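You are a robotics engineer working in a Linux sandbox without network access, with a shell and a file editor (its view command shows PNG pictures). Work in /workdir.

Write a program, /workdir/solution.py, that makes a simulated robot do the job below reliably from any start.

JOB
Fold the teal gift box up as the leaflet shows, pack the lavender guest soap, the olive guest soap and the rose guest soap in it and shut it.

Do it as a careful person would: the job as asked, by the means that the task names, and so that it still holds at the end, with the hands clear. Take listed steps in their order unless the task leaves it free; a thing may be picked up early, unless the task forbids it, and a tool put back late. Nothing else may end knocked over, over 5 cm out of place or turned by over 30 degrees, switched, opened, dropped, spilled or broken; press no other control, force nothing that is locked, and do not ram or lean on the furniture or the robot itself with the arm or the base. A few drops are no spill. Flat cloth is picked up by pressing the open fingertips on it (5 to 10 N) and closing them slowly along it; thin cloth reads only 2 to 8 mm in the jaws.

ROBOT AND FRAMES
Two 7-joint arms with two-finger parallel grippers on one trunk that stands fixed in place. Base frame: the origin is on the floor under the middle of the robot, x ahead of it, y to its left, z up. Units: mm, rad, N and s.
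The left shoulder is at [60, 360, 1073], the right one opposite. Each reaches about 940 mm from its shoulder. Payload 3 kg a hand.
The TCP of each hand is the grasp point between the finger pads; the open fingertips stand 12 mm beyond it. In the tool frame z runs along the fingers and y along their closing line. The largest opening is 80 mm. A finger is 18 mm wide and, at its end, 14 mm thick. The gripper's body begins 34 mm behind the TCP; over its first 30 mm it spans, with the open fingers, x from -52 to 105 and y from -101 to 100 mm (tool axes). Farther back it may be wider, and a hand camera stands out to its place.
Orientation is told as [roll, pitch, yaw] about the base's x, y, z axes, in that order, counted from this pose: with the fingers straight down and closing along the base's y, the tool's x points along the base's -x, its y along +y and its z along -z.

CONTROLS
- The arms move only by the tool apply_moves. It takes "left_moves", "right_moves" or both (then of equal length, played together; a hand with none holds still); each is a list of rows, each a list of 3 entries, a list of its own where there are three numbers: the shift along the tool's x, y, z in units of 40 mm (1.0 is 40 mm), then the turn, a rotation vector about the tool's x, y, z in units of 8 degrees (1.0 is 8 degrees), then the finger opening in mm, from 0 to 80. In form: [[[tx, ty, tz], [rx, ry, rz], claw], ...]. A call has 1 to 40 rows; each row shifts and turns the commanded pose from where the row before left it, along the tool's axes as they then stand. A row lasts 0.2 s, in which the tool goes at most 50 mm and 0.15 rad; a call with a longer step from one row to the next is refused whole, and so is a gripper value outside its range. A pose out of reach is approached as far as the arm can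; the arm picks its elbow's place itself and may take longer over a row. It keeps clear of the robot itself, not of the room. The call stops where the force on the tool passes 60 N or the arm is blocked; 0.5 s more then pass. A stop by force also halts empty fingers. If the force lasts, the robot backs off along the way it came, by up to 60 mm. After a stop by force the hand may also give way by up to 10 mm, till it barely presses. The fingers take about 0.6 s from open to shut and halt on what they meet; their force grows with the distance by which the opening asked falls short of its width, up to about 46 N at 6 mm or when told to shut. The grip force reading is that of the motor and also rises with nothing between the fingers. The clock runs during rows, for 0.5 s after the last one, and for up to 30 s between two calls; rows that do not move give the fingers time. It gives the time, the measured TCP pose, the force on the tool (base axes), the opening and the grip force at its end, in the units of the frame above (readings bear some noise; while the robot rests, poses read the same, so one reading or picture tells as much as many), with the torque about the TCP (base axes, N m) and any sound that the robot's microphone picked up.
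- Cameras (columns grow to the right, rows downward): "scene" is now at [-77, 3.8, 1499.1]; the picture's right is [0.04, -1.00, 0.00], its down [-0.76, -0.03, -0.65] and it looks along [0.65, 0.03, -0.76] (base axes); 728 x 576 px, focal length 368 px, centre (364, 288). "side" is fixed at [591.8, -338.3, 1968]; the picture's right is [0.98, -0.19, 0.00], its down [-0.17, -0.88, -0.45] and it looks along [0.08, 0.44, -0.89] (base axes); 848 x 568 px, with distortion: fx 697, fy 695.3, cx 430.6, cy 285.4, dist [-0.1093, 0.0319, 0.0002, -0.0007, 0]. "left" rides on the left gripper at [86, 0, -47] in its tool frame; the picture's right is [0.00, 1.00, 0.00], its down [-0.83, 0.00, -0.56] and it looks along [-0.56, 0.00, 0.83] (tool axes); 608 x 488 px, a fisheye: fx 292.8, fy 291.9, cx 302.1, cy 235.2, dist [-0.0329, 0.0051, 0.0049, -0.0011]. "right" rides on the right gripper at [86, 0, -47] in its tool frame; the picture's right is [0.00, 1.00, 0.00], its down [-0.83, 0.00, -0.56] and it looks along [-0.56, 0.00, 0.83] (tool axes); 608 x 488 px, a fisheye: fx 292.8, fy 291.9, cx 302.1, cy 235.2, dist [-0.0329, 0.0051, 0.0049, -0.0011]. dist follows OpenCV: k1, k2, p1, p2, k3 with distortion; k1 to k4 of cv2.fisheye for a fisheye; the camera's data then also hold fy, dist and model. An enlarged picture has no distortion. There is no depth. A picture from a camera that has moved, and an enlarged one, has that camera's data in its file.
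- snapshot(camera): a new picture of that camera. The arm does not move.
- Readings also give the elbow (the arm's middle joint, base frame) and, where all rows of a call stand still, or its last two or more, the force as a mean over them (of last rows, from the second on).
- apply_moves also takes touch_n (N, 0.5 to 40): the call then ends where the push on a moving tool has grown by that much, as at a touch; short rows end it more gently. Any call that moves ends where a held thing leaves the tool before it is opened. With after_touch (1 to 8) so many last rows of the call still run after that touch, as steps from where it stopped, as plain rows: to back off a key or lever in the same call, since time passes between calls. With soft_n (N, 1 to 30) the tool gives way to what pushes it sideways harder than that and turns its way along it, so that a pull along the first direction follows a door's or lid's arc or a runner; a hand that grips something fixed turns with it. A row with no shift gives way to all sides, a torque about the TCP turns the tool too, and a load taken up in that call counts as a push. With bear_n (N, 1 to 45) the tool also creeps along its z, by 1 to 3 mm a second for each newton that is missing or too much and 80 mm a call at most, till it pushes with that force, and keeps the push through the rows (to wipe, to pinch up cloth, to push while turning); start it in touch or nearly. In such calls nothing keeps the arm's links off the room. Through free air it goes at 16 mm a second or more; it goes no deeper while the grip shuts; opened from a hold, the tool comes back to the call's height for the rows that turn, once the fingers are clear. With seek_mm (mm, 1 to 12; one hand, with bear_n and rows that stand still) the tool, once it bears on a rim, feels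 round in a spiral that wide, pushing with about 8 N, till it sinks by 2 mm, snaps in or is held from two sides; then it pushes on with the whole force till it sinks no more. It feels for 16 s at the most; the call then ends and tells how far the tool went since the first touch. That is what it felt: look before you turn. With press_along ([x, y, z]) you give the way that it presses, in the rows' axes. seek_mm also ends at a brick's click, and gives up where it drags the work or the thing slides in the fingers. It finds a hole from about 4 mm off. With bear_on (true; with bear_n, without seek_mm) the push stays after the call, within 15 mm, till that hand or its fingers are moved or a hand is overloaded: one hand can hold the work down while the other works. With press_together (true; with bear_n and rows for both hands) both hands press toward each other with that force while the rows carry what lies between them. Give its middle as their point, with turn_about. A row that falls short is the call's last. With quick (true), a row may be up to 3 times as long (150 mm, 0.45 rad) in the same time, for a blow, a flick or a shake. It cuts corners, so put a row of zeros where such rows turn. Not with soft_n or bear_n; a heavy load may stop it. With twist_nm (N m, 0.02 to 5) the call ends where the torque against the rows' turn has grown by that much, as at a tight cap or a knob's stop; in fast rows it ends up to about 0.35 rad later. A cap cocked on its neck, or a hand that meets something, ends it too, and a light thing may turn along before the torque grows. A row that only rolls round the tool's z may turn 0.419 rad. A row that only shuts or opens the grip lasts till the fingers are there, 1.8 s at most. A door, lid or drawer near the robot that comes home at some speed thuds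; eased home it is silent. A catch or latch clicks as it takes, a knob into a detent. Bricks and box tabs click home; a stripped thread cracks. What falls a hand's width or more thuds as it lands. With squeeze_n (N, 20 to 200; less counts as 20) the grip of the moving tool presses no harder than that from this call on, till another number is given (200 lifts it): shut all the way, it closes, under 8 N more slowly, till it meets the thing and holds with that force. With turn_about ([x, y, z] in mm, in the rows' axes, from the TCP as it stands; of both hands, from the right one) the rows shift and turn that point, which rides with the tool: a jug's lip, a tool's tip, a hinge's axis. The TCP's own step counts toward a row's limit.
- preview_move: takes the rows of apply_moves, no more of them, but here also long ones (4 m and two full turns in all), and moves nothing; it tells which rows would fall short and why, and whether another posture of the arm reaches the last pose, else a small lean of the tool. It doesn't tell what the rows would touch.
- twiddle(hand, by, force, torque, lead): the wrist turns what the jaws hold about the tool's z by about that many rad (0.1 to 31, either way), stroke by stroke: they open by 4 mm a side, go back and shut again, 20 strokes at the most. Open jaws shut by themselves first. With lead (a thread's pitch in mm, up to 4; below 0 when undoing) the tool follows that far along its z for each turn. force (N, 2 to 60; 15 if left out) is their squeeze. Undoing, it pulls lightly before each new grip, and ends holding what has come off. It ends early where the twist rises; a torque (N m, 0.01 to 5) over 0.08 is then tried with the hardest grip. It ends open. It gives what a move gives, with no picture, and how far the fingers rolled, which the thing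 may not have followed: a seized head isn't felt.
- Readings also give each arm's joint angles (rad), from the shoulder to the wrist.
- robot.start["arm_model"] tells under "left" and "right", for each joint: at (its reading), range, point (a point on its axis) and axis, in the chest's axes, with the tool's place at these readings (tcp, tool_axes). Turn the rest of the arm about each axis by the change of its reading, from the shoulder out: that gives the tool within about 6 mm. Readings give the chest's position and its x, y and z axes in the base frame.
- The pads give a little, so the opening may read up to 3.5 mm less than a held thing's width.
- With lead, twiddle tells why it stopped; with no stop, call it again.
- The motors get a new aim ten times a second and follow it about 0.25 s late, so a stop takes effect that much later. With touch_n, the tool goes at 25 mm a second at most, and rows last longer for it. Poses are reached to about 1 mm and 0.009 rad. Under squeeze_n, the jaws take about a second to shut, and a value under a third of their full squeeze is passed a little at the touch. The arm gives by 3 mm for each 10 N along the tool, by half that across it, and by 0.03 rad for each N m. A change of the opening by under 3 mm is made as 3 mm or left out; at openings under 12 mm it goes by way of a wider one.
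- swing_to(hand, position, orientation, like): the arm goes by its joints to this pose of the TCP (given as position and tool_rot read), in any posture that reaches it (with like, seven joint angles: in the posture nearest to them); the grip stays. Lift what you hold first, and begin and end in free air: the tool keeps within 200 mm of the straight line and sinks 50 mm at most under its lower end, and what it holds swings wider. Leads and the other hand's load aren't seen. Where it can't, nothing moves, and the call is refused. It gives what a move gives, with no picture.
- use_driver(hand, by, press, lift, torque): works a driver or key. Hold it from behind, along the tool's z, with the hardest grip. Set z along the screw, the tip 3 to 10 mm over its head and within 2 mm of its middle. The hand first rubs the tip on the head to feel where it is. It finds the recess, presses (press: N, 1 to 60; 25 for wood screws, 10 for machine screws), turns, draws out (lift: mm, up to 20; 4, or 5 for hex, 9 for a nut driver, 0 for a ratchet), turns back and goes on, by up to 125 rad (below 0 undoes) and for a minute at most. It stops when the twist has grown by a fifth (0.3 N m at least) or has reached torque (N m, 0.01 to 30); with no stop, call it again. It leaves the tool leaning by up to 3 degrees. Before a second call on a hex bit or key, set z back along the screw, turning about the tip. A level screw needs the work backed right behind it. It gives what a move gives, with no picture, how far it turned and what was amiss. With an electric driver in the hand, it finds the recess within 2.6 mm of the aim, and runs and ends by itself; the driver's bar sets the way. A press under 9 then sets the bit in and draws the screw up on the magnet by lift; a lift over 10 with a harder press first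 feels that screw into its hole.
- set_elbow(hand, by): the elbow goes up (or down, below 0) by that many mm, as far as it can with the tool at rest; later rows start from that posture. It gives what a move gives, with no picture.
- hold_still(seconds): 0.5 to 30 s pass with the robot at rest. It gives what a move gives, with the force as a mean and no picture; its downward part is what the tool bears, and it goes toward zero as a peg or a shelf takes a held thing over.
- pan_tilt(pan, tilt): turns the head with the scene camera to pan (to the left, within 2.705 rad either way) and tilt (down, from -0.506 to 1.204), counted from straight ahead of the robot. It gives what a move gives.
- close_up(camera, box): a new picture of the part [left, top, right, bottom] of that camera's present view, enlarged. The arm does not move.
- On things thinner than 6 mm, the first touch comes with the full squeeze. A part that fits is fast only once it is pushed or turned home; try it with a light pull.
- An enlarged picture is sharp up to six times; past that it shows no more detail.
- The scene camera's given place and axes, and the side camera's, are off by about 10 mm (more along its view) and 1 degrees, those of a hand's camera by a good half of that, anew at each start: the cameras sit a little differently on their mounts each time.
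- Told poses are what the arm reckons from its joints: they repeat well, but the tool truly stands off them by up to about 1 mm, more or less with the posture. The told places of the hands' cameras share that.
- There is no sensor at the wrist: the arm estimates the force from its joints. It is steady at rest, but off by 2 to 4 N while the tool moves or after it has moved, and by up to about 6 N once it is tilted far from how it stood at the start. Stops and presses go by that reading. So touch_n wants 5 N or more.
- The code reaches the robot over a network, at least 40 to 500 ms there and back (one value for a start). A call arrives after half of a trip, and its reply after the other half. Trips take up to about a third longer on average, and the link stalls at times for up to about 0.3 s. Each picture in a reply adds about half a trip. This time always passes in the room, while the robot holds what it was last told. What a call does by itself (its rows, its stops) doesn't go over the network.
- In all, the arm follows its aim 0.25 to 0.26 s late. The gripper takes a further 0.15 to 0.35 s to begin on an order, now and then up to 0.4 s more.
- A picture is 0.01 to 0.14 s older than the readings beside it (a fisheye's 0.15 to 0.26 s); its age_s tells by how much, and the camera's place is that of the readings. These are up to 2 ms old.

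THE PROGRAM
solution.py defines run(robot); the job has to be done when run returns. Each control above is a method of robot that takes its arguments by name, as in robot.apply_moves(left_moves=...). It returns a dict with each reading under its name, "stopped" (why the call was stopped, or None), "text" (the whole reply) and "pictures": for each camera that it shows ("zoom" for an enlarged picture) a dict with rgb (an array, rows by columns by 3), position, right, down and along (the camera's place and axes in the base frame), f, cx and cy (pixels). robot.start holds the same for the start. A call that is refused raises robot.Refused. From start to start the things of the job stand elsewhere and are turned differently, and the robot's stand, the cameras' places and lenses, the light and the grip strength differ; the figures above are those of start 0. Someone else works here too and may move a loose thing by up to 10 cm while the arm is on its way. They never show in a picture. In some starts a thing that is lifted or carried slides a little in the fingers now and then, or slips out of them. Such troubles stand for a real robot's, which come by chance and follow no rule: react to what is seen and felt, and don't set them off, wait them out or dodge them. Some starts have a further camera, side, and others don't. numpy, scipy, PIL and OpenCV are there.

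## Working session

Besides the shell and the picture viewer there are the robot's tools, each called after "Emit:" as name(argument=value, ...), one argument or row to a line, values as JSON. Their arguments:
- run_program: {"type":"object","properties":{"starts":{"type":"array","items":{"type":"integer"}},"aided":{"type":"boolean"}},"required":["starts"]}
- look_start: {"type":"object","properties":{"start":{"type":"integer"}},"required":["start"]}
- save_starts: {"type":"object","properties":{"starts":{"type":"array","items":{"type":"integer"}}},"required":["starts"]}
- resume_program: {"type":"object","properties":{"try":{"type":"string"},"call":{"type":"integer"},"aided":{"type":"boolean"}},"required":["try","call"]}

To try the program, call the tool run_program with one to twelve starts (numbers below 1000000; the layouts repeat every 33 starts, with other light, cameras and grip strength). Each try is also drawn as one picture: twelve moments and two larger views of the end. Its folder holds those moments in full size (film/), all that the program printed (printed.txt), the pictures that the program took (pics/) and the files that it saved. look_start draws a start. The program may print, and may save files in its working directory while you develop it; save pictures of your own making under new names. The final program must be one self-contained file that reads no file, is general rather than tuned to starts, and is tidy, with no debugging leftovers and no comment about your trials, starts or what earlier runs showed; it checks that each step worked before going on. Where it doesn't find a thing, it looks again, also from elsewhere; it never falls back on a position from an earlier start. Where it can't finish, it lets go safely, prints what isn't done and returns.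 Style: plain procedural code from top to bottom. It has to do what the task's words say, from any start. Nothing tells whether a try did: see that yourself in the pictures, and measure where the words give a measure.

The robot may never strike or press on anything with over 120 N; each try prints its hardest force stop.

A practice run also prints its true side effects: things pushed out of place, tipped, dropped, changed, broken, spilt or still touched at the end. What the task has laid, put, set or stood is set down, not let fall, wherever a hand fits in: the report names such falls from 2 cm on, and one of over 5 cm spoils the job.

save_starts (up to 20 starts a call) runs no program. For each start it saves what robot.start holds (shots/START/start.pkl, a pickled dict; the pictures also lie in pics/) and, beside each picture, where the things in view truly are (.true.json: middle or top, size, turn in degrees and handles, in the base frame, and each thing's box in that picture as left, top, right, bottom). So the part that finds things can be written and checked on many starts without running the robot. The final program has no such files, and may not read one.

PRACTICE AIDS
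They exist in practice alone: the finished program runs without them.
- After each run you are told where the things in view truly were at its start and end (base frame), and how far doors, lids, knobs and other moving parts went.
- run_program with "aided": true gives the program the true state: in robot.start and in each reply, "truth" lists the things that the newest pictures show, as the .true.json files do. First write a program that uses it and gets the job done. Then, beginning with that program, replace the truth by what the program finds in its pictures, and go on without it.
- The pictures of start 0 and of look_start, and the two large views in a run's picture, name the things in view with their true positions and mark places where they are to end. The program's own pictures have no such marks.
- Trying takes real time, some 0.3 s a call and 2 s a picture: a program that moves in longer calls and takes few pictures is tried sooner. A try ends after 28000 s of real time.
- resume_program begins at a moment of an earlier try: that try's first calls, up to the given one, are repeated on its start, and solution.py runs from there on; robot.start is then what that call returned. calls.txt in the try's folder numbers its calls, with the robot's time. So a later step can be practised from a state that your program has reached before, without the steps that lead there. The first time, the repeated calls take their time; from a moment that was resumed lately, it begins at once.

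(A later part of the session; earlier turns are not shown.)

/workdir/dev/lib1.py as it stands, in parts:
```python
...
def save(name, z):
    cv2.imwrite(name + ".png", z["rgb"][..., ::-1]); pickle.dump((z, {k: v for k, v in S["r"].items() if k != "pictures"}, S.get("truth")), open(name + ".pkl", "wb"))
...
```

```bash
cd /workdir && ls src; cat src/p7*.py; cat src/p8*.py; sed -n 430,520p runs/122_start1103/calls.txt | cut -c1-150
```

```text
d1.py
m1.py
m2.py
m3.py
p1_base.py
p2_vision.py
p3_table.py
p4_look.py
p5_walls.py
p6_lid.py
p7_soaps.py
p8_run.py
tail.py
# ---------------------------------------------------------------- the soaps

# Tints are the logarithms of red and of blue over green.
SOAPS = {"lavender": (0.15, 0.31), "olive": (-0.28, -0.25), "rose": (0.31, 0.13)}
LOOKALIKES = {"lavender": ["rose"], "olive": [], "rose": ["lavender"]}
SURROUNDINGS = [(0.17, -0.25), (0.18, -0.5), (0, 0), (-0.67, 0), (-0.35, 0)]  # wood, grey things and the box
OVEREXPOSED = 248
SOAP_SIZES = [(60, 36, 21), (60, 21, 36)]
BOARD_THICKNESS = 10
BETWEEN_EARS = 30  # farther from the box's middle, opening fingers would wedge against a back ear


def in_box(point):
    return (abs(carried(np.linalg.inv(ground_frame()), point)[:2]) < (90, 52)).all()


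def tint_of(rgb):
    return np.log((rgb[..., ::2] + 4) / (rgb[..., 1:2] + 4))


def true_tints(view):
    """The tints of a view and the table's tint in it, both without the view's colour cast.

    The whole room, as the scene camera shows it, is taken to be grey. The table tells how another camera differs
    from that one. Half of what it tells is put down to its gloss.
    """
    bare = MAP_CORNER + CELL * np.argwhere((S.inside > 30) & (S.room > 60))[::5, ::-1]
    bare = np.insert(bare.astype(float), 2, S.box["z"], -1)
    table = np.vstack([sample(each.rgb, project(each, bare)[None], 0) for each in (view, S.scene)])
    clear = ((table.min(-1) > 30) & (table.max(-1) < OVEREXPOSED) & (tealness(table) < 0)).all(0)
    if view.camera in HANDS:  # the hand hides the lower part of its camera's picture
        clear &= project(view, bare)[:, 1] < 0.62 * len(view.rgb)
    cast = np.median(tint_of(S.scene.rgb), (0, 1))
    if not clear.any():
        return tint_of(view.rgb) - cast, np.array(SURROUNDINGS[0])
    here, in_scene = tint_of(table[:, clear])
    cast += np.median(here - in_scene, 0) / 2
    return tint_of(view.rgb) - cast, np.median(here, 0) - cast


def own_colour(view, tint, name, usual):
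    """A soap's tint in this very view if it lies where it was last seen, else the usual one."""
    if name in S.soaps:
        top = tint[silhouette(view, block_faces(S.soaps[name])[:1]) > 0]
        if len(top) and length(np.median(top, 0) - usual) < 0.2:
            return np.median(top, 0)
    return usual


def likeness(tint, colour, table, other_soaps):
    """Above zero where a tint is nearer to this colour than to those of the surroundings and these soaps."""
    others = SURROUNDINGS + [SOAPS[name] for name in other_soaps]
    if length(table - colour) < 0.27:  # a table this much like the soap would pass for it
        others.append(table)
    return (np.min([length(tint - rival) for rival in others], 0) - length(tint - colour)).astype(np.float32)


def soaps_near(point, radius):
    return {name for name, soap in S.soaps.items() if length((middle_of(soap) - point)[:2]) < radius}


def rather_its_lookalike(name, shade, point):
    """Whether the lookalike was last seen at this point, or has this shade and was last seen nearer to it."""
    moved = length((middle_of(S.soaps[name]) - point)[:2]) if name in S.soaps and shade != name else 0
    return not soaps_near(point, max(27, moved)).isdisjoint(LOOKALIKES[name])


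def soap_patches(view, name, shade):
    """The patches in a shade that may be this soap: the middle, the part in that shade, all of it and its field."""
    tint, table = true_tints(view)
    glaring = (view.rgb[..., 0] > OVEREXPOSED) & (view.rgb[..., 2] > view.rgb[..., 1] - 6)
    tint[glaring, 0] = SOAPS["rose"][0]  # these places are redder than the camera can show
    like = likeness(tint, own_colour(view, tint, name, SOAPS[shade]), table, SOAPS.keys() - {shade}) > 0
    count, labels, stats, centres = cv2.connectedComponentsWithStats(broad_parts(like & (view.rgb.max(-1) > 40), 5))
    for label in sorted({*range(1, count)} - {*labels[[0, -1]].flat, *labels[:, [0, -1]].flat}):
        middle = seen_at(view, centres[label], S.box["z"] + 20)
        pixel = scale(view, middle)
        if pixel > 1.5 or not 700 < stats[label, cv2.CC_STAT_AREA] * pixel ** 2 < 6000:
            continue
        if mapped(S.inside, middle[:2]) < -20 or rather_its_lookalike(name, shade, middle):
            continue
        # A soap's shaded sides can have another soap's colour, so only its neighbours' colours bound it.
        core = labels == label
        field = likeness(tint, np.median(tint[core], 0), table, soaps_near(middle, 65) - {name, shade})
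        parts = cv2.connectedComponents(broad_parts((field > 0) | core, 5))[1]
        whole = parts == parts[core].max()
        if glaring[whole].mean() < 0.9:
            yield centres[label], core, whole, field


def fit_soap(view, centre, core, whole, field):
    """The soap that is most like a patch, after a score that is above zero where it is like enough."""
    best = (0, None)
    packed = in_box(seen_at(view, centre, S.box["z"] + 20))
    ground = S.box["z"] + (CARD if packed else BOARD_THICKNESS)
    blue = np.median(tint_of(view.rgb[core])[:, 1])
    for size, yaw in product(SOAP_SIZES, range(0, 180, 45)):
        soap = dict(zip("xyz", seen_at(view, centre, ground + size[2] / 2)), yaw=yaw, size=size, blue=blue)
        height = [] if view.camera == "scene" else [(soap, "z", 3)]
        score = fit(view, field, partial(block_faces, soap), place_unknowns(soap) + height, 16)
        score += overlap(view, block_faces(soap), whole) - 0.05 * SOAP_SIZES.index(size)
        top = silhouette(view, block_faces(soap)[:1]) > 0
        if core[top].sum() > top.sum() / 2:
            best = best_of([best, (score - (1.0 if packed else 1.25), soap)])
    return best


def spot_soap(view, name):
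    """The soap as a view shows it, or None. In glaring light it can have its lookalike's shade, but not its place."""
    for shade in [name] + LOOKALIKES[name]:
        _, soap = best_of([(0, None)] + [fit_soap(view, *patch) for patch in soap_patches(view, name, shade)])
        if soap:
            return soap
    return None


def soap_views(name):
    """Close views of the table, from where the soap was last seen outward, and then views from the hands."""
    park(*HANDS)
    tiles = np.mgrid[450:1000:250, -750:800:250].reshape(2, -1).T
    tiles = tiles[mapped(S.inside, tiles) > -100]
    last = middle_of(S.soaps[name])[:2] if name in S.soaps else box_place()[:2]
    for tile in [last] + sorted(tiles, key=lambda tile: length(tile - last)):
        yield close_up(np.array([[*tile, S.box["z"]]]), 210)
    for beside_box in ((0, 0, 0), (150, -60, 0), (0, -150, 0)):
        yield view_from_above("right", carried(ground_frame(), beside_box), turn=90, height=200)
    yield from (view for view in views_of_the_table() if view.camera != "scene")


def find_soap(name):
    for view in soap_views(name):
        soap = spot_soap(view, name)
        if soap:
            S.soaps[name] = soap
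            return middle_of(soap)
    raise Stuck(f"the {name} soap is not to be seen")


def map_soaps():
    """Adds the soaps to the map of the table, in which they may not stand out. The bluer lookalike is lavender."""
    taken = np.zeros(S.room.shape, np.uint8)
    for name in SOAPS:
        find_soap(name)
        outline = (block_faces(S.soaps[name])[0][:, :2] - MAP_CORNER) / CELL
        cv2.fillConvexPoly(taken, np.round(outline).astype(np.int32), 1)
    S.room = np.minimum(S.room, distance_from(taken > 0) + 2 * CELL)
    if S.soaps["rose"]["blue"] > S.soaps["lavender"]["blue"]:
        S.soaps.update(rose=S.soaps["lavender"], lavender=S.soaps["rose"])
    park(*HANDS)


def arm_stretch(hand, pose):
    """The distance from the shoulder to the wrist."""
    out = carried(pose, (0, 0, -207)) - [*SHOULDER[hand], S.read["chest position"][2]]
    return np.hypot(out @ pose[:3, 2], length(out @ pose[:3, :2]) - 88)


def crowding(pose, opening, points):
    """How far these points reach into the hand or into a margin round it."""
    x, y, z = carried(np.linalg.inv(pose), points).T
    behind_tips = TIP[2] - z
    thickness = np.interp(behind_tips, [0, 34], [FINGER_THICKNESS, 25.5])
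    fingers = [FINGER_HALF_WIDTH - abs(x), opening / 2 + thickness - abs(y), behind_tips]
    palm = [35 - abs(x), 102 - abs(y), behind_tips - 46]
    camera = [81 - abs(x - 29), 45 - abs(y), behind_tips - 46]
    return max(0, 4 + np.min([fingers, palm, camera], 1).max())


def choose_grasp(name, hands):
    """The grasp on a soap that keeps clearest of other things and is as upright as the arm's reach allows."""
    soap, grasps = S.soaps[name], []
    faces = box_faces() + [block_faces(S.soaps[other_name])[0] for other_name in S.soaps if other_name != name]
    edges = np.vstack([np.linspace(face, np.roll(face, 1, 0), 20).reshape(-1, 3) for face in faces])
    edges = edges[np.argsort(length(edges - middle_of(soap)))[:1500]]
    places = {depth: free_place(name, depth / 2) for depth in soap["size"][:2]}
    blocked = [width for point, width in S.blocked_grasps if name in soaps_near(point, 14)]
    for turn, lean, sideways, gap in product((-90, 90, 0, 180), range(-8, 41, 4), range(-12, 13, 4), (20, 9)):
        width, depth = soap["size"][:2] if turn % 180 else soap["size"][1::-1]
        height = max(8 - soap["size"][2] / 2, soap["size"][2] / 2 - 16) + abs(lean) / 12
        aside = places[depth] - np.clip(places[depth], -BETWEEN_EARS, BETWEEN_EARS)
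        aside = np.clip(aside, 6 - depth / 2, depth / 2 - 6)
        pose, opening = spot((aside, 0, height), attitude(0, (-lean, sideways)), width + gap,
                             within=frame(middle_of(soap), (soap["yaw"] + turn) * UP))
        cost = abs(lean) + 2 * abs(sideways) + 12 * crowding(pose, opening, edges) - 2.5 * width - gap
        cost += 150 * blocked.count(width)
        for hand in hands:
            stretch, twist = arm_stretch(hand, pose), abs(wrist_turn(hand, pose))
            strain = 5 * max(0, stretch - 698) + 5 * max(0, twist - 150) + twist / 60 + stretch / 50
            grasps.append(SimpleNamespace(cost=cost + strain, hand=hand, pose=pose, opening=opening, lean=lean,
                                          size=(depth, width, soap["size"][2])))
    return min(grasps, key=lambda grasp: grasp.cost)


def short_of(grasp, distance, opening=None):
    return grasp.pose @ frame((0, 0, -distance)), grasp.opening if opening is None else opening


def holds(grasp):
    width = S.read[grasp.hand + "_gripper_width"]
    return width > 17 and abs(width - grasp.size[1]) < 17


def take_soap(name):
    """Looks at the soap from close by and takes it. In a second attempt, the scene camera's new view may do."""
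    for _ in range(4):
        grasp = choose_grasp(name, HANDS)
        park(other(grasp.hand))
        travel(grasp.hand, short_of(grasp, 90, 80), elbow_out=False)
        soap = spot_soap(snapshot(grasp.hand), name) or (S.soaps[name] if S.retries else None)
        if soap is None:
            break
        earlier, S.soaps[name] = grasp, soap
        grasp = choose_grasp(name, [grasp.hand])
        if length(grasp.pose[:3, 3] - earlier.pose[:3, 3]) > 25:
            continue
        travel(grasp.hand, short_of(grasp, 70), 70)
        go(grasp.hand, short_of(grasp, 45))
        if not move(grasp.hand, short_of(grasp, 0), step=5, touch_n=8):
            move(grasp.hand, shifted(grasp.hand, 2 * UP))
            if length(tool(grasp.hand)[:3, 3] - grasp.pose[:3, 3]) > 8:
                S.blocked_grasps.append((middle_of(soap), grasp.size[1]))
                raise Stuck(f"the fingers did not get down beside the {name} soap")
        grip(grasp.hand, 0)
        if not holds(grasp):
            raise Stuck(f"the fingers did not get the {name} soap")
        grasp.middle = carried(np.linalg.inv(tool(grasp.hand)), middle_of(soap)) * [1, 0, 1]
        return grasp
    raise Stuck(f"the {name} soap is not where it was seen")


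def free_place(name, half_width):
    """The x in the box at which a soap keeps clear of the other soaps, and of the sides where the wings go."""
    places = np.arange(half_width - 80, 81 - half_width)
    gaps = [np.full(len(places), 6)]
    for other_name, soap in S.soaps.items():
        if other_name != name and in_box(middle_of(soap)):
            x = carried(np.linalg.inv(ground_frame()), block_faces(soap)[0])[:, 0]
            gaps.append(np.maximum(x.min() - places, places - x.max()) - half_width)
    return places[np.argmax(np.min(gaps, 0) - np.maximum(abs(places) - 42, 0) / 5 + places / 100)]


def lay_soap(name, grasp):
    """Carries the held soap low over the front wall and sets it down in the box."""
    def over(heading, height):
        return spot((x, 7, height), attitude(heading), 0, grasp.middle)

    # A soap that was taken at a slant comes down on one edge and settles away from the camera.
    hand, lean, (half_width, _, half_height) = grasp.hand, grasp.lean, np.array(grasp.size) / 2
    x = free_place(name, half_width) - half_width * (1 - cos(lean)) * np.sign(lean) - half_height * sin(lean)
    hang = half_height * cos(lean) + half_width * abs(sin(lean))
    low = RIM + hang + 10
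    go(hand, (tool(hand) @ frame((0, 0, -30)), 0), step=10)
    behind_box = where(hand)[1] > 30
    travel(hand, over(heading_of(tool(hand)[:3, 0]) - S.box["yaw"], low), None if behind_box else low)
    travel(hand, over(180, low), RIM)
    if not holds(grasp):
        raise Stuck(f"the {name} soap slipped out of the fingers")
    move(hand, over(180, CARD + hang - 1), step=4, touch_n=10)
    if not holds(grasp) or where(hand, grasp.middle)[2] > hang + 30:
        raise Stuck(f"the {name} soap was not set down in the box")
    if box_has_moved():
        raise Stuck("the box is no longer where it was seen")
    S.soaps[name].update(zip("xyz", carried(tool(hand), grasp.middle)), yaw=S.box["yaw"] + 90)
    width = S.read[hand + "_gripper_width"]
    grip(hand, min(80, width + 6))
    move(hand, shifted(hand, 20 * UP), step=5)
    if grip(hand, width - 14) > width - 8:
        raise Stuck("the box came up with the fingers")
    rise(hand, 85)


def pack_soap(name):
    """Lays a soap in the box. One that has fallen in is taken up once more to be set in its place."""
    for other_name in sorted(SOAPS.keys() - {name}):
        find_soap(other_name)
    if in_box(find_soap(name)):
        if name in S.settled:
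            return
        S.settled.add(name)
    grasp = take_soap(name)
    try:
        lay_soap(name, grasp)
    except Stuck:
        grip(grasp.hand, S.opening[grasp.hand])
        if holds(grasp):
            travel(grasp.hand, short_of(grasp, 90, 0))
            move(grasp.hand, short_of(grasp, 0, 0), step=5, touch_n=8)
        raise
    S.settled.add(name)
    look()
    if not in_box(find_soap(name)):
        raise Stuck(f"the {name} soap is not in the box")


def check_soaps():
    for name in SOAPS:
        pack_soap(name)


# ---------------------------------------------------------------- the job

MOST_RETRIES = 5


def let_go():
    """Opens the hands where they are and draws them back."""
    for hand in sorted(HANDS, key=lambda hand: length(S.read[hand + "_ft_force"])):
        S.aim[hand] = tool(hand)
        width = S.read[hand + "_gripper_width"]
        if width > S.opening[hand] + 30:
            move(hand, shifted(hand, -where(hand)[2] * UP), step=4, touch_n=8)
        if width > S.opening[hand] + 2:
            grip(hand, min(80, width + 20))
        if where(hand)[2] < 170:
            move(hand, (tool(hand) @ frame((0, 0, -45)), S.opening[hand]), step=10)
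            grip(hand, 80)
            rise(hand, 120)


def attempt(step, *arguments):
    """Does a step, and where that fails lets go, looks at the box again and starts the step anew."""
    for S.retries in range(MOST_RETRIES + 1):
        try:
            if S.retries and step is not survey:
                look()
            return step(*arguments)
        except (Stuck, S.robot.Refused) as trouble:
            print(f"{step.__name__}: {trouble}")
            let_go()
            if S.retries == MOST_RETRIES:
                raise


def run(robot):
    S.robot, S.read, S.arm_model = robot, robot.start, robot.start["arm_model"]
    S.clicks, S.unchecked, S.edge_error, S.failed_pushes = 0, {}, {}, []
    S.soaps, S.settled, S.blocked_grasps = {}, set(), []
    S.opening, S.height_error = dict.fromkeys(HANDS, 80), dict.fromkeys(HANDS, 0)
    S.aim = {hand: tool(hand) for hand in HANDS}
    S.box = dict.fromkeys([*PANELS, "x", "y", "yaw", "tipped"], 0.0)
    S.box["z"] = min(tool(hand)[2, 3] for hand in HANDS) - 240
    steps = [("finding the flat box", survey), ("finding the soaps", map_soaps),
             ("bringing the box within reach", place_blank)]
    steps += [(f"folding the {hand} side", fold_side, hand) for hand in HANDS]
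    steps += [(f"folding the {hand} ears", fold_ears, hand) for hand in HANDS]
    steps += [("rolling the front wall", roll_front), ("turning the box", bring_tray, FOR_LID),
              ("folding the back wall", fold_back_wall), ("laying the lid on the table", bring_tray, FOR_WINGS)]
    steps += [("folding a wing", fold_wing, hand) for hand in HANDS]
    steps += [("folding the flap", fold_flap), ("standing the box on its floor", bring_tray, FOR_LID)]
    steps += [(f"packing the {name} soap", pack_soap, name) for name in SOAPS]
    steps += [("checking that all soaps are in", check_soaps), ("shutting the lid", shut_lid)]
    for number, (_, *step) in enumerate(steps):
        try:
            attempt(*step)
        except (Stuck, robot.Refused):
            print("Not done:", ", ".join(words for words, *_ in steps[number:]))
            return
    print("The box is folded, packed and shut.")
430 951.0 s apply_moves
431 952.8 s apply_moves
432 954.4 s apply_moves
433 956.5 s apply_moves
434 958.5 s swing_to
435 960.2 s apply_moves
436 960.4 s close_up
437 962.1 s close_up
438 962.8 s close_up
439 963.5 s close_up
440 965.4 s apply_moves
441 967.3 s swing_to
442 969.0 s apply_moves
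443 969.2 s snapshot
444 970.8 s apply_moves
445 971.9 s apply_moves
446 974.5 s apply_moves
447 976.3 s apply_moves
448 977.9 s apply_moves
449 979.1 s apply_moves
450 981.2 s apply_moves
451 982.8 s apply_moves
452 986.5 s apply_moves
453 986.8 s close_up
454 988.2 s apply_moves
455 990.0 s apply_moves
456 991.3 s apply_moves
457 992.6 s apply_moves
458 995.0 s apply_moves
459 997.0 s swing_to
460 998.9 s apply_moves
461 999.2 s close_up
462 1000.9 s close_up
463 1001.5 s close_up
464 1002.2 s close_up
465 1002.9 s close_up
466 1003.6 s close_up
467 1004.2 s close_up
468 1004.7 s close_up
469 1005.2 s close_up
470 1005.7 s close_up
471 1006.1 s close_up
472 1006.6 s close_up
473 1007.1 s close_up
474 1007.6 s close_up
475 1008.0 s close_up
476 1008.5 s close_up
477 1009.0 s close_up
478 1009.5 s close_up
479 1011.2 s apply_moves
480 1015.0 s swing_to
481 1016.3 s apply_moves
482 1016.5 s snapshot
483 1018.3 s apply_moves
484 1022.0 s swing_to
485 1023.9 s apply_moves
486 1024.1 s close_up
487 1024.8 s close_up
488 1025.4 s close_up
489 1026.1 s close_up
490 1026.8 s close_up
491 1027.5 s close_up
492 1028.1 s close_up
493 1028.8 s close_up
494 1029.5 s close_up
495 1030.0 s close_up
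496 1030.5 s close_up
497 1031.0 s close_up
498 1031.5 s close_up
499 1031.9 s close_up
500 1032.4 s close_up
501 1032.9 s close_up
502 1033.4 s close_up
503 1033.9 s close_up
504 1034.3 s close_up
505 1034.8 s close_up
506 1037.3 s apply_moves
507 1041.8 s swing_to
508 1043.2 s apply_moves
509 1043.4 s snapshot
510 1045.1 s apply_moves
511 1048.8 s swing_to
512 1050.7 s apply_moves
513 1050.9 s close_up
514 1051.6 s close_up
515 1052.2 s close_up
516 1052.9 s close_up
517 1053.6 s close_up
518 1054.2 s close_up
519 1054.7 s close_up
520 1055.2 s close_up
```

```bash
cd /workdir && sed -n 520,545p runs/122_start1103/calls.txt | cut -c1-150; ls runs/122_start1103/pics/*.png | tail -90 | xargs -n1 basename | tr '\n' ' '; python - <<'E'
from PIL import Image, ImageDraw
import glob
fs=sorted(glob.glob('/workdir/runs/122_start1103/pics/*.png'))
fs=[f for f in fs if int(f.split('/')[-1][:3])>=470]
sel=[f for f in fs if 'zoom' not in f]+[f for f in fs if 'zoom' in f][:14]
sel=sorted(sel)[:20]
W=Image.new('RGB',(5*400,4*320))
for i,f in enumerate(sel):
    im=Image.open(f).resize((400,320)); ImageDraw.Draw(im).text((4,4),f.split('/')[-1],fill='white'); W.paste(im,(i%5*400,i//5*320))
W.save('/tmp/a.png')
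E
```

```text
520 1055.2 s close_up
521 1055.7 s close_up
522 1056.2 s close_up
523 1056.6 s close_up
524 1057.1 s close_up
525 1057.6 s close_up
526 1058.1 s close_up
527 1058.5 s close_up
528 1059.0 s close_up
529 1059.5 s close_up
530 1061.2 s apply_moves
531 1065.0 s swing_to
532 1066.3 s apply_moves
533 1066.5 s snapshot
534 1068.2 s apply_moves
535 1072.0 s swing_to
536 1073.9 s apply_moves
537 1074.1 s close_up
538 1076.1 s apply_moves
539 1079.8 s swing_to
540 1081.2 s apply_moves
541 1083.1 s apply_moves
542 1086.0 s apply_moves
543 1087.9 s apply_moves
544 1089.4 s apply_moves
545 1091.7 s swing_to
315_zoom.png 342_zoom.png 369_zoom.png 395_zoom.png 414_zoom.png 415_zoom.png 416_zoom.png 417_zoom.png 421_right.png 432_zoom.png 440_zoom.png 441_zoom.png 442_zoom.png 443_zoom.png 444_zoom.png 448_right.png 459_zoom.png 467_zoom.png 468_zoom.png 469_zoom.png 470_zoom.png 471_zoom.png 475_right.png 489_zoom.png 490_zoom.png 491_zoom.png 492_zoom.png 497_right.png 507_zoom.png 515_zoom.png 516_zoom.png 517_zoom.png 518_zoom.png 519_zoom.png 520_zoom.png 521_zoom.png 522_zoom.png 523_zoom.png 524_zoom.png 525_zoom.png 526_zoom.png 527_zoom.png 528_zoom.png 529_zoom.png 530_zoom.png 531_zoom.png 532_zoom.png 537_right.png 541_zoom.png 542_zoom.png 543_zoom.png 544_zoom.png 545_zoom.png 546_zoom.png 547_zoom.png 548_zoom.png 549_zoom.png 550_zoom.png 551_zoom.png 552_zoom.png 553_zoom.png 554_zoom.png 555_zoom.png 556_zoom.png 557_zoom.png 558_zoom.png 559_zoom.png 560_zoom.png 564_right.png 568_zoom.png 569_zoom.png 570_zoom.png 571_zoom.png 572_zoom.png 573_zoom.png 574_zoom.png 575_zoom.png 576_zoom.png 577_zoom.png 578_zoom.png 579_zoom.png 580_zoom.png 581_zoom.png 582_zoom.png 583_zoom.png 584_zoom.png 588_right.png 593_zoom.png 624_zoom.png 634_zoom.png 
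```

View /tmp/a.png

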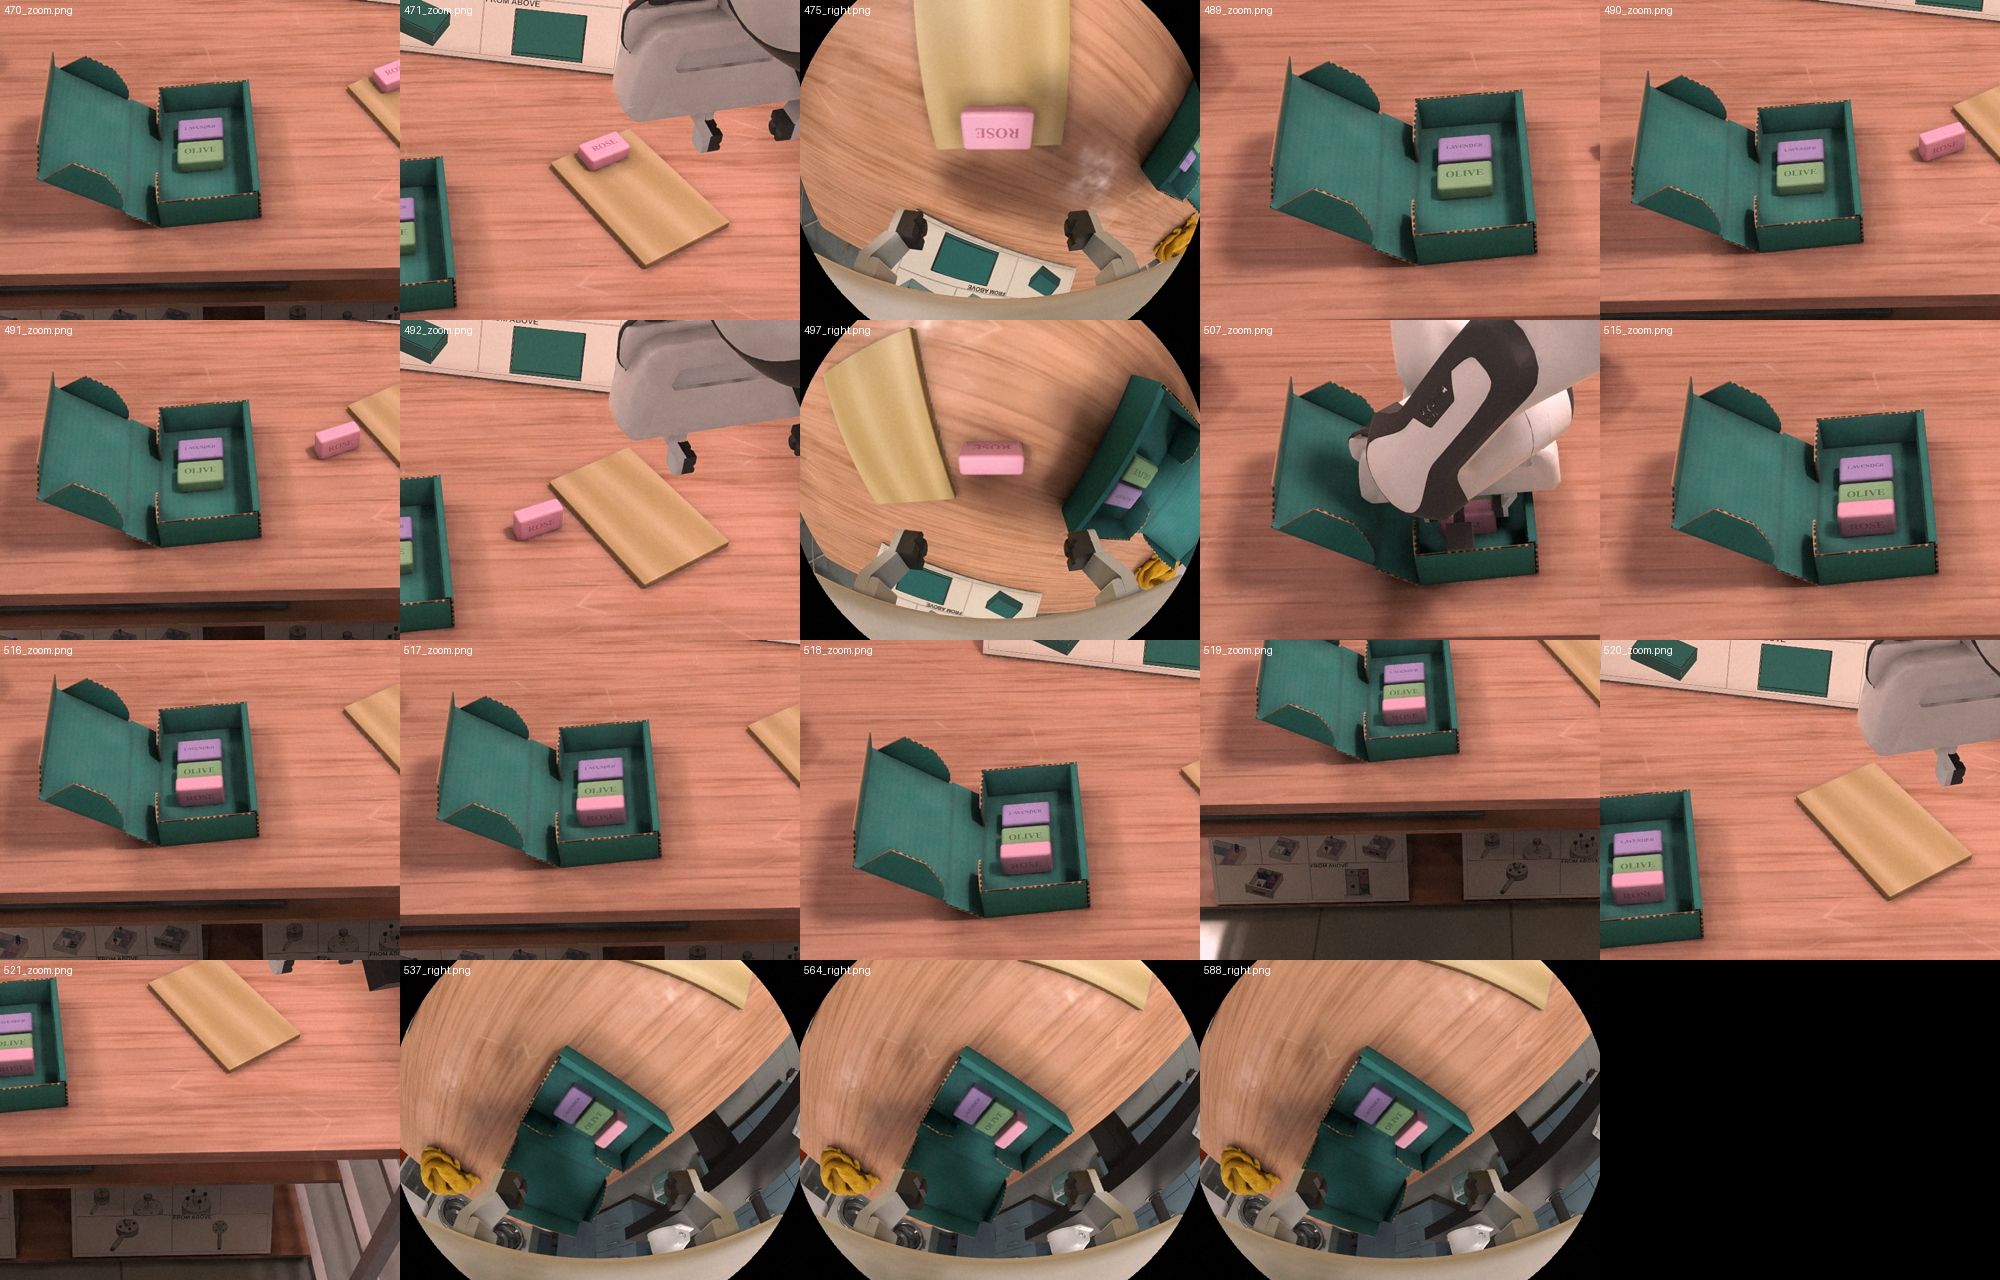

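Emit:
run_program(
  starts=[1112,1113,1114,1115,1116,1117,1118,1119,1120,1121,1122,1123],
)

```text
start 1112: the program ran to its end; ended at 1122 s after 513 calls; force stops 0; side effects: none; picture: runs/123_start1112/film.png
truly, at the start (base frame, mm): teal gift box middle [644.0, 248.0, 734.0], turned -87.0 degrees; lavender guest soap middle [740.0, 0.0, 753.0], turned 163.0 degrees; teal gift box inside top [645.0, 248.0, 735.0], turned -87.0 degrees; olive guest soap middle [715.0, -67.0, 753.0], turned 160.0 degrees; rose guest soap middle [690.0, -135.0, 753.0], turned 157.0 degrees; teal gift box front wall middle [558.0, 243.0, 734.0], turned to -0.0 degrees (shut 90.0, open 0.0); teal gift box wall top middle [531.0, 242.0, 734.0], turned to -0.0 degrees (shut 90.0, open 0.0); teal gift box inner wall middle [504.0, 240.0, 734.0], turned to -0.0 degrees (shut 90.0, open 0.0); teal gift box left front ear middle [550.0, 363.0, 734.0], turned to -0.0 degrees (shut 90.0, open 0.0); teal gift box left side middle [637.0, 368.0, 734.0], turned to 0.0 degrees (shut 90.0, open 0.0); soap drying board middle [715.0, -67.0, 737.0], turned 160.0 degrees; teal gift box right front ear middle [563.0, 123.0, 734.0], turned to -0.0 degrees (shut 90.0, open 0.0); hand towel middle [666.0, -390.0, 1165.0], its own corners [[546.0, -407.0, 1037.0], [784.0, -388.0, 1039.0], [779.0, -365.0, 1047.0], [548.0, -396.0, 1048.0]], 6% lying open; teal gift box back wall middle [729.0, 253.0, 734.0], turned to -0.0 degrees (shut 90.0, open 0.0); teal gift box right side middle [650.0, 127.0, 734.0], turned to 0.0 degrees (shut 90.0, open 0.0); teal gift box left back ear middle [722.0, 373.0, 734.0], turned to 0.0 degrees (shut 90.0, open 0.0)
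truly, at the end (base frame, mm): teal gift box middle [552.0, 146.0, 734.0], turned 3.0 degrees; lavender guest soap middle [591.0, 156.0, 746.0], turned 93.0 degrees; teal gift box inside top [552.0, 148.0, 735.0], turned 3.0 degrees; olive guest soap middle [547.0, 153.0, 746.0], turned 93.0 degrees; rose guest soap middle [505.0, 152.0, 746.0], turned 92.0 degrees; hand towel middle [666.0, -390.0, 1165.0], its own corners [[546.0, -407.0, 1037.0], [784.0, -388.0, 1039.0], [779.0, -365.0, 1047.0], [548.0, -396.0, 1048.0]], 6% lying open; teal gift box left back ear middle [479.0, 201.0, 758.0], turned to 89.4 degrees (shut 90.0, open 0.0)
truly, parts that move: teal gift box front wall turns from 90 (shut) to 0 (open) degrees: -0 at the start, -0 to 90.5 on the way, 89.4 at the end; teal gift box wall top turns from 90 (shut) to 0 (open) degrees: -0 at the start, -0.4 to 97.5 on the way, 91.6 at the end; teal gift box inner wall turns from 90 (shut) to 0 (open) degrees: -0 at the start, -0.9 to 108.6 on the way, 87.5 at the end; teal gift box left front ear turns from 90 (shut) to 0 (open) degrees: -0 at the start, -1.9 to 126.7 on the way, 89.6 at the end; teal gift box left side turns from 90 (shut) to 0 (open) degrees: 0 at the start, 0 to 135.3 on the way, 89.8 at the end; teal gift box right front ear turns from 90 (shut) to 0 (open) degrees: -0 at the start, -1.5 to 128 on the way, 89.6 at the end; teal gift box back wall turns from 90 (shut) to 0 (open) degrees: -0 at the start, -0.6 to 90.5 on the way, 87.6 at the end; teal gift box right side turns from 90 (shut) to 0 (open) degrees: 0 at the start, 0 to 135 on the way, 89.8 at the end
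The box is folded, packed and shut.

start 1113: the program ran to its end; ended at 1068 s after 526 calls; force stops 0; side effects: none; picture: runs/123_start1113/film.png
truly, at the start (base frame, mm): teal gift box middle [554.0, 115.0, 750.0], turned -106.0 degrees; lavender guest soap middle [486.0, -263.0, 769.0], turned -18.0 degrees; teal gift box inside top [556.0, 114.0, 751.0], turned -106.0 degrees; olive guest soap middle [511.0, -196.0, 769.0], turned -21.0 degrees; rose guest soap middle [537.0, -128.0, 769.0], turned -24.0 degrees; hand towel middle [557.0, -469.0, 1181.0], its own corners [[436.0, -474.0, 1053.0], [675.0, -479.0, 1055.0], [672.0, -456.0, 1063.0], [439.0, -463.0, 1064.0]], 6% lying open; teal gift box front wall middle [472.0, 138.0, 750.0], turned to -0.0 degrees (shut 90.0, open 0.0); teal gift box wall top middle [445.0, 146.0, 750.0], turned to -0.0 degrees (shut 90.0, open 0.0); soap drying board middle [511.0, -196.0, 753.0], turned -21.0 degrees; teal gift box left front ear middle [503.0, 255.0, 750.0], turned to -0.0 degrees (shut 90.0, open 0.0); teal gift box left side middle [587.0, 231.0, 750.0], turned to 0.0 degrees (shut 90.0, open 0.0); teal gift box inner wall middle [419.0, 153.0, 750.0], turned to -0.0 degrees (shut 90.0, open 0.0); teal gift box back wall middle [636.0, 91.0, 750.0], turned to -0.0 degrees (shut 90.0, open 0.0); teal gift box left back ear middle [669.0, 207.0, 750.0], turned to 0.0 degrees (shut 90.0, open 0.0); teal gift box right front ear middle [437.0, 23.0, 750.0], turned to -0.0 degrees (shut 90.0, open 0.0); teal gift box right side middle [521.0, -1.0, 750.0], turned to 0.0 degrees (shut 90.0, open 0.0)
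truly, at the end (base frame, mm): teal gift box middle [530.0, 125.0, 750.0], turned 4.0 degrees; lavender guest soap middle [570.0, 137.0, 762.0], turned -86.0 degrees; teal gift box inside top [530.0, 127.0, 751.0], turned 4.0 degrees; olive guest soap middle [526.0, 133.0, 762.0], turned -87.0 degrees; rose guest soap middle [484.0, 132.0, 762.0], turned -86.0 degrees; hand towel middle [557.0, -469.0, 1181.0], its own corners [[436.0, -474.0, 1053.0], [675.0, -479.0, 1055.0], [672.0, -456.0, 1063.0], [439.0, -463.0, 1064.0]], 6% lying open; soap drying board middle [511.0, -196.0, 753.0], turned -21.0 degrees; teal gift box left back ear middle [456.0, 179.0, 774.0], turned to 89.4 degrees (shut 90.0, open 0.0); teal gift box back wall middle [525.0, 188.0, 774.0], turned to 87.6 degrees (shut 90.0, open 0.0)
truly, parts that move: teal gift box front wall turns from 90 (shut) to 0 (open) degrees: -0 at the start, -0 to 90.5 on the way, 89.4 at the end; teal gift box wall top turns from 90 (shut) to 0 (open) degrees: -0 at the start, -1.1 to 98.2 on the way, 91.9 at the end; teal gift box left front ear turns from 90 (shut) to 0 (open) degrees: -0 at the start, -0.6 to 129.7 on the way, 89.6 at the end; teal gift box left side turns from 90 (shut) to 0 (open) degrees: 0 at the start, 0 to 134.5 on the way, 89.8 at the end; teal gift box inner wall turns from 90 (shut) to 0 (open) degrees: -0 at the start, -1.7 to 112.3 on the way, 87.2 at the end; teal gift box back wall turns from 90 (shut) to 0 (open) degrees: -0 at the start, -0.6 to 90.5 on the way, 87.6 at the end; teal gift box left back ear turns from 90 (shut) to 0 (open) degrees: 0 at the start, -0.6 to 149.8 on the way, 89.4 at the end; teal gift box right front ear turns from 90 (shut) to 0 (open) degrees: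 -0 at the start, -0 to 130.5 on the way, 89.6 at the end
The box is folded, packed and shut.

start 1114: the program ran to its end; ended at 1328 s after 595 calls; force stops 0; side effects: none; picture: runs/123_start1114/film.png
truly, at the start (base frame, mm): teal gift box middle [676.0, 58.0, 736.0], turned 1.0 degrees; lavender guest soap middle [627.0, -172.0, 755.0], turned -171.0 degrees; teal gift box inside top [676.0, 60.0, 738.0], turned 1.0 degrees; olive guest soap middle [635.0, -243.0, 755.0], turned -174.0 degrees; rose guest soap middle [643.0, -315.0, 755.0], turned -177.0 degrees; hand towel middle [512.0, -522.0, 1168.0], its own corners [[394.0, -497.0, 1040.0], [624.0, -561.0, 1041.0], [627.0, -538.0, 1050.0], [400.0, -487.0, 1051.0]], 6% lying open; soap drying board middle [635.0, -243.0, 740.0], turned -174.0 degrees; teal gift box left back ear middle [553.0, 140.0, 736.0], turned to 0.0 degrees (shut 90.0, open 0.0); teal gift box left lid wing middle [562.0, 224.0, 736.0], turned to 0.0 degrees (shut 90.0, open 0.0); teal gift box left side middle [555.0, 55.0, 736.0], turned to 0.0 degrees (shut 90.0, open 0.0); teal gift box back wall middle [674.0, 144.0, 736.0], turned to -0.0 degrees (shut 90.0, open 0.0); teal gift box lid middle [672.0, 224.0, 736.0], turned to -0.0 degrees (shut 90.0, open 0.0); teal gift box left front ear middle [558.0, -33.0, 736.0], turned to -0.0 degrees (shut 90.0, open 0.0); teal gift box lid flap middle [670.0, 300.0, 736.0], turned to 0.0 degrees (shut 90.0, open 0.0); teal gift box inner wall middle [680.0, -82.0, 736.0], turned to -0.0 degrees (shut 90.0, open 0.0); teal gift box front wall middle [678.0, -28.0, 736.0], turned to -0.0 degrees (shut 90.0, open 0.0)
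truly, at the end (base frame, mm): teal gift box middle [630.0, 149.0, 736.0], turned 14.0 degrees; lavender guest soap middle [667.0, 165.0, 748.0], turned 104.0 degrees; teal gift box inside top [630.0, 151.0, 738.0], turned 14.0 degrees; olive guest soap middle [627.0, 155.0, 748.0], turned 104.0 degrees; rose guest soap middle [587.0, 145.0, 748.0], turned 104.0 degrees; hand towel middle [512.0, -522.0, 1168.0], its own corners [[394.0, -497.0, 1040.0], [624.0, -561.0, 1041.0], [627.0, -538.0, 1050.0], [400.0, -487.0, 1051.0]], 6% lying open
truly, parts that move: teal gift box left back ear turns from 90 (shut) to 0 (open) degrees: 0 at the start, 0 to 149.3 on the way, 89.6 at the end; teal gift box left lid wing turns from 90 (shut) to 0 (open) degrees: 0 at the start, 0 to 160.9 on the way, 94.2 at the end; teal gift box left side turns from 90 (shut) to 0 (open) degrees: 0 at the start, 0 to 134 on the way, 89.5 at the end; teal gift box back wall turns from 90 (shut) to 0 (open) degrees: -0 at the start, -0.9 to 90.5 on the way, 89.9 at the end; teal gift box lid turns from 90 (shut) to 0 (open) degrees: -0 at the start, -0.4 to 93.2 on the way, 93.2 at the end; teal gift box left front ear turns from 90 (shut) to 0 (open) degrees: -0 at the start, -0 to 128 on the way, 89.6 at the end; teal gift box lid flap turns from 90 (shut) to 0 (open) degrees: 0 at the start, 0 to 116.1 on the way, 86.9 at the end; teal gift box inner wall turns from 90 (shut) to 0 (open) degrees: -0 at the start, -0 to 109.2 on the way, 88.2 at the end
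pack_soap: the lavender soap was not set down in the box
The box is folded, packed and shut.

start 1115: the program ran to its end; ended at 1133 s after 498 calls; force stops 0; side effects: none; picture: runs/123_start1115/film.png
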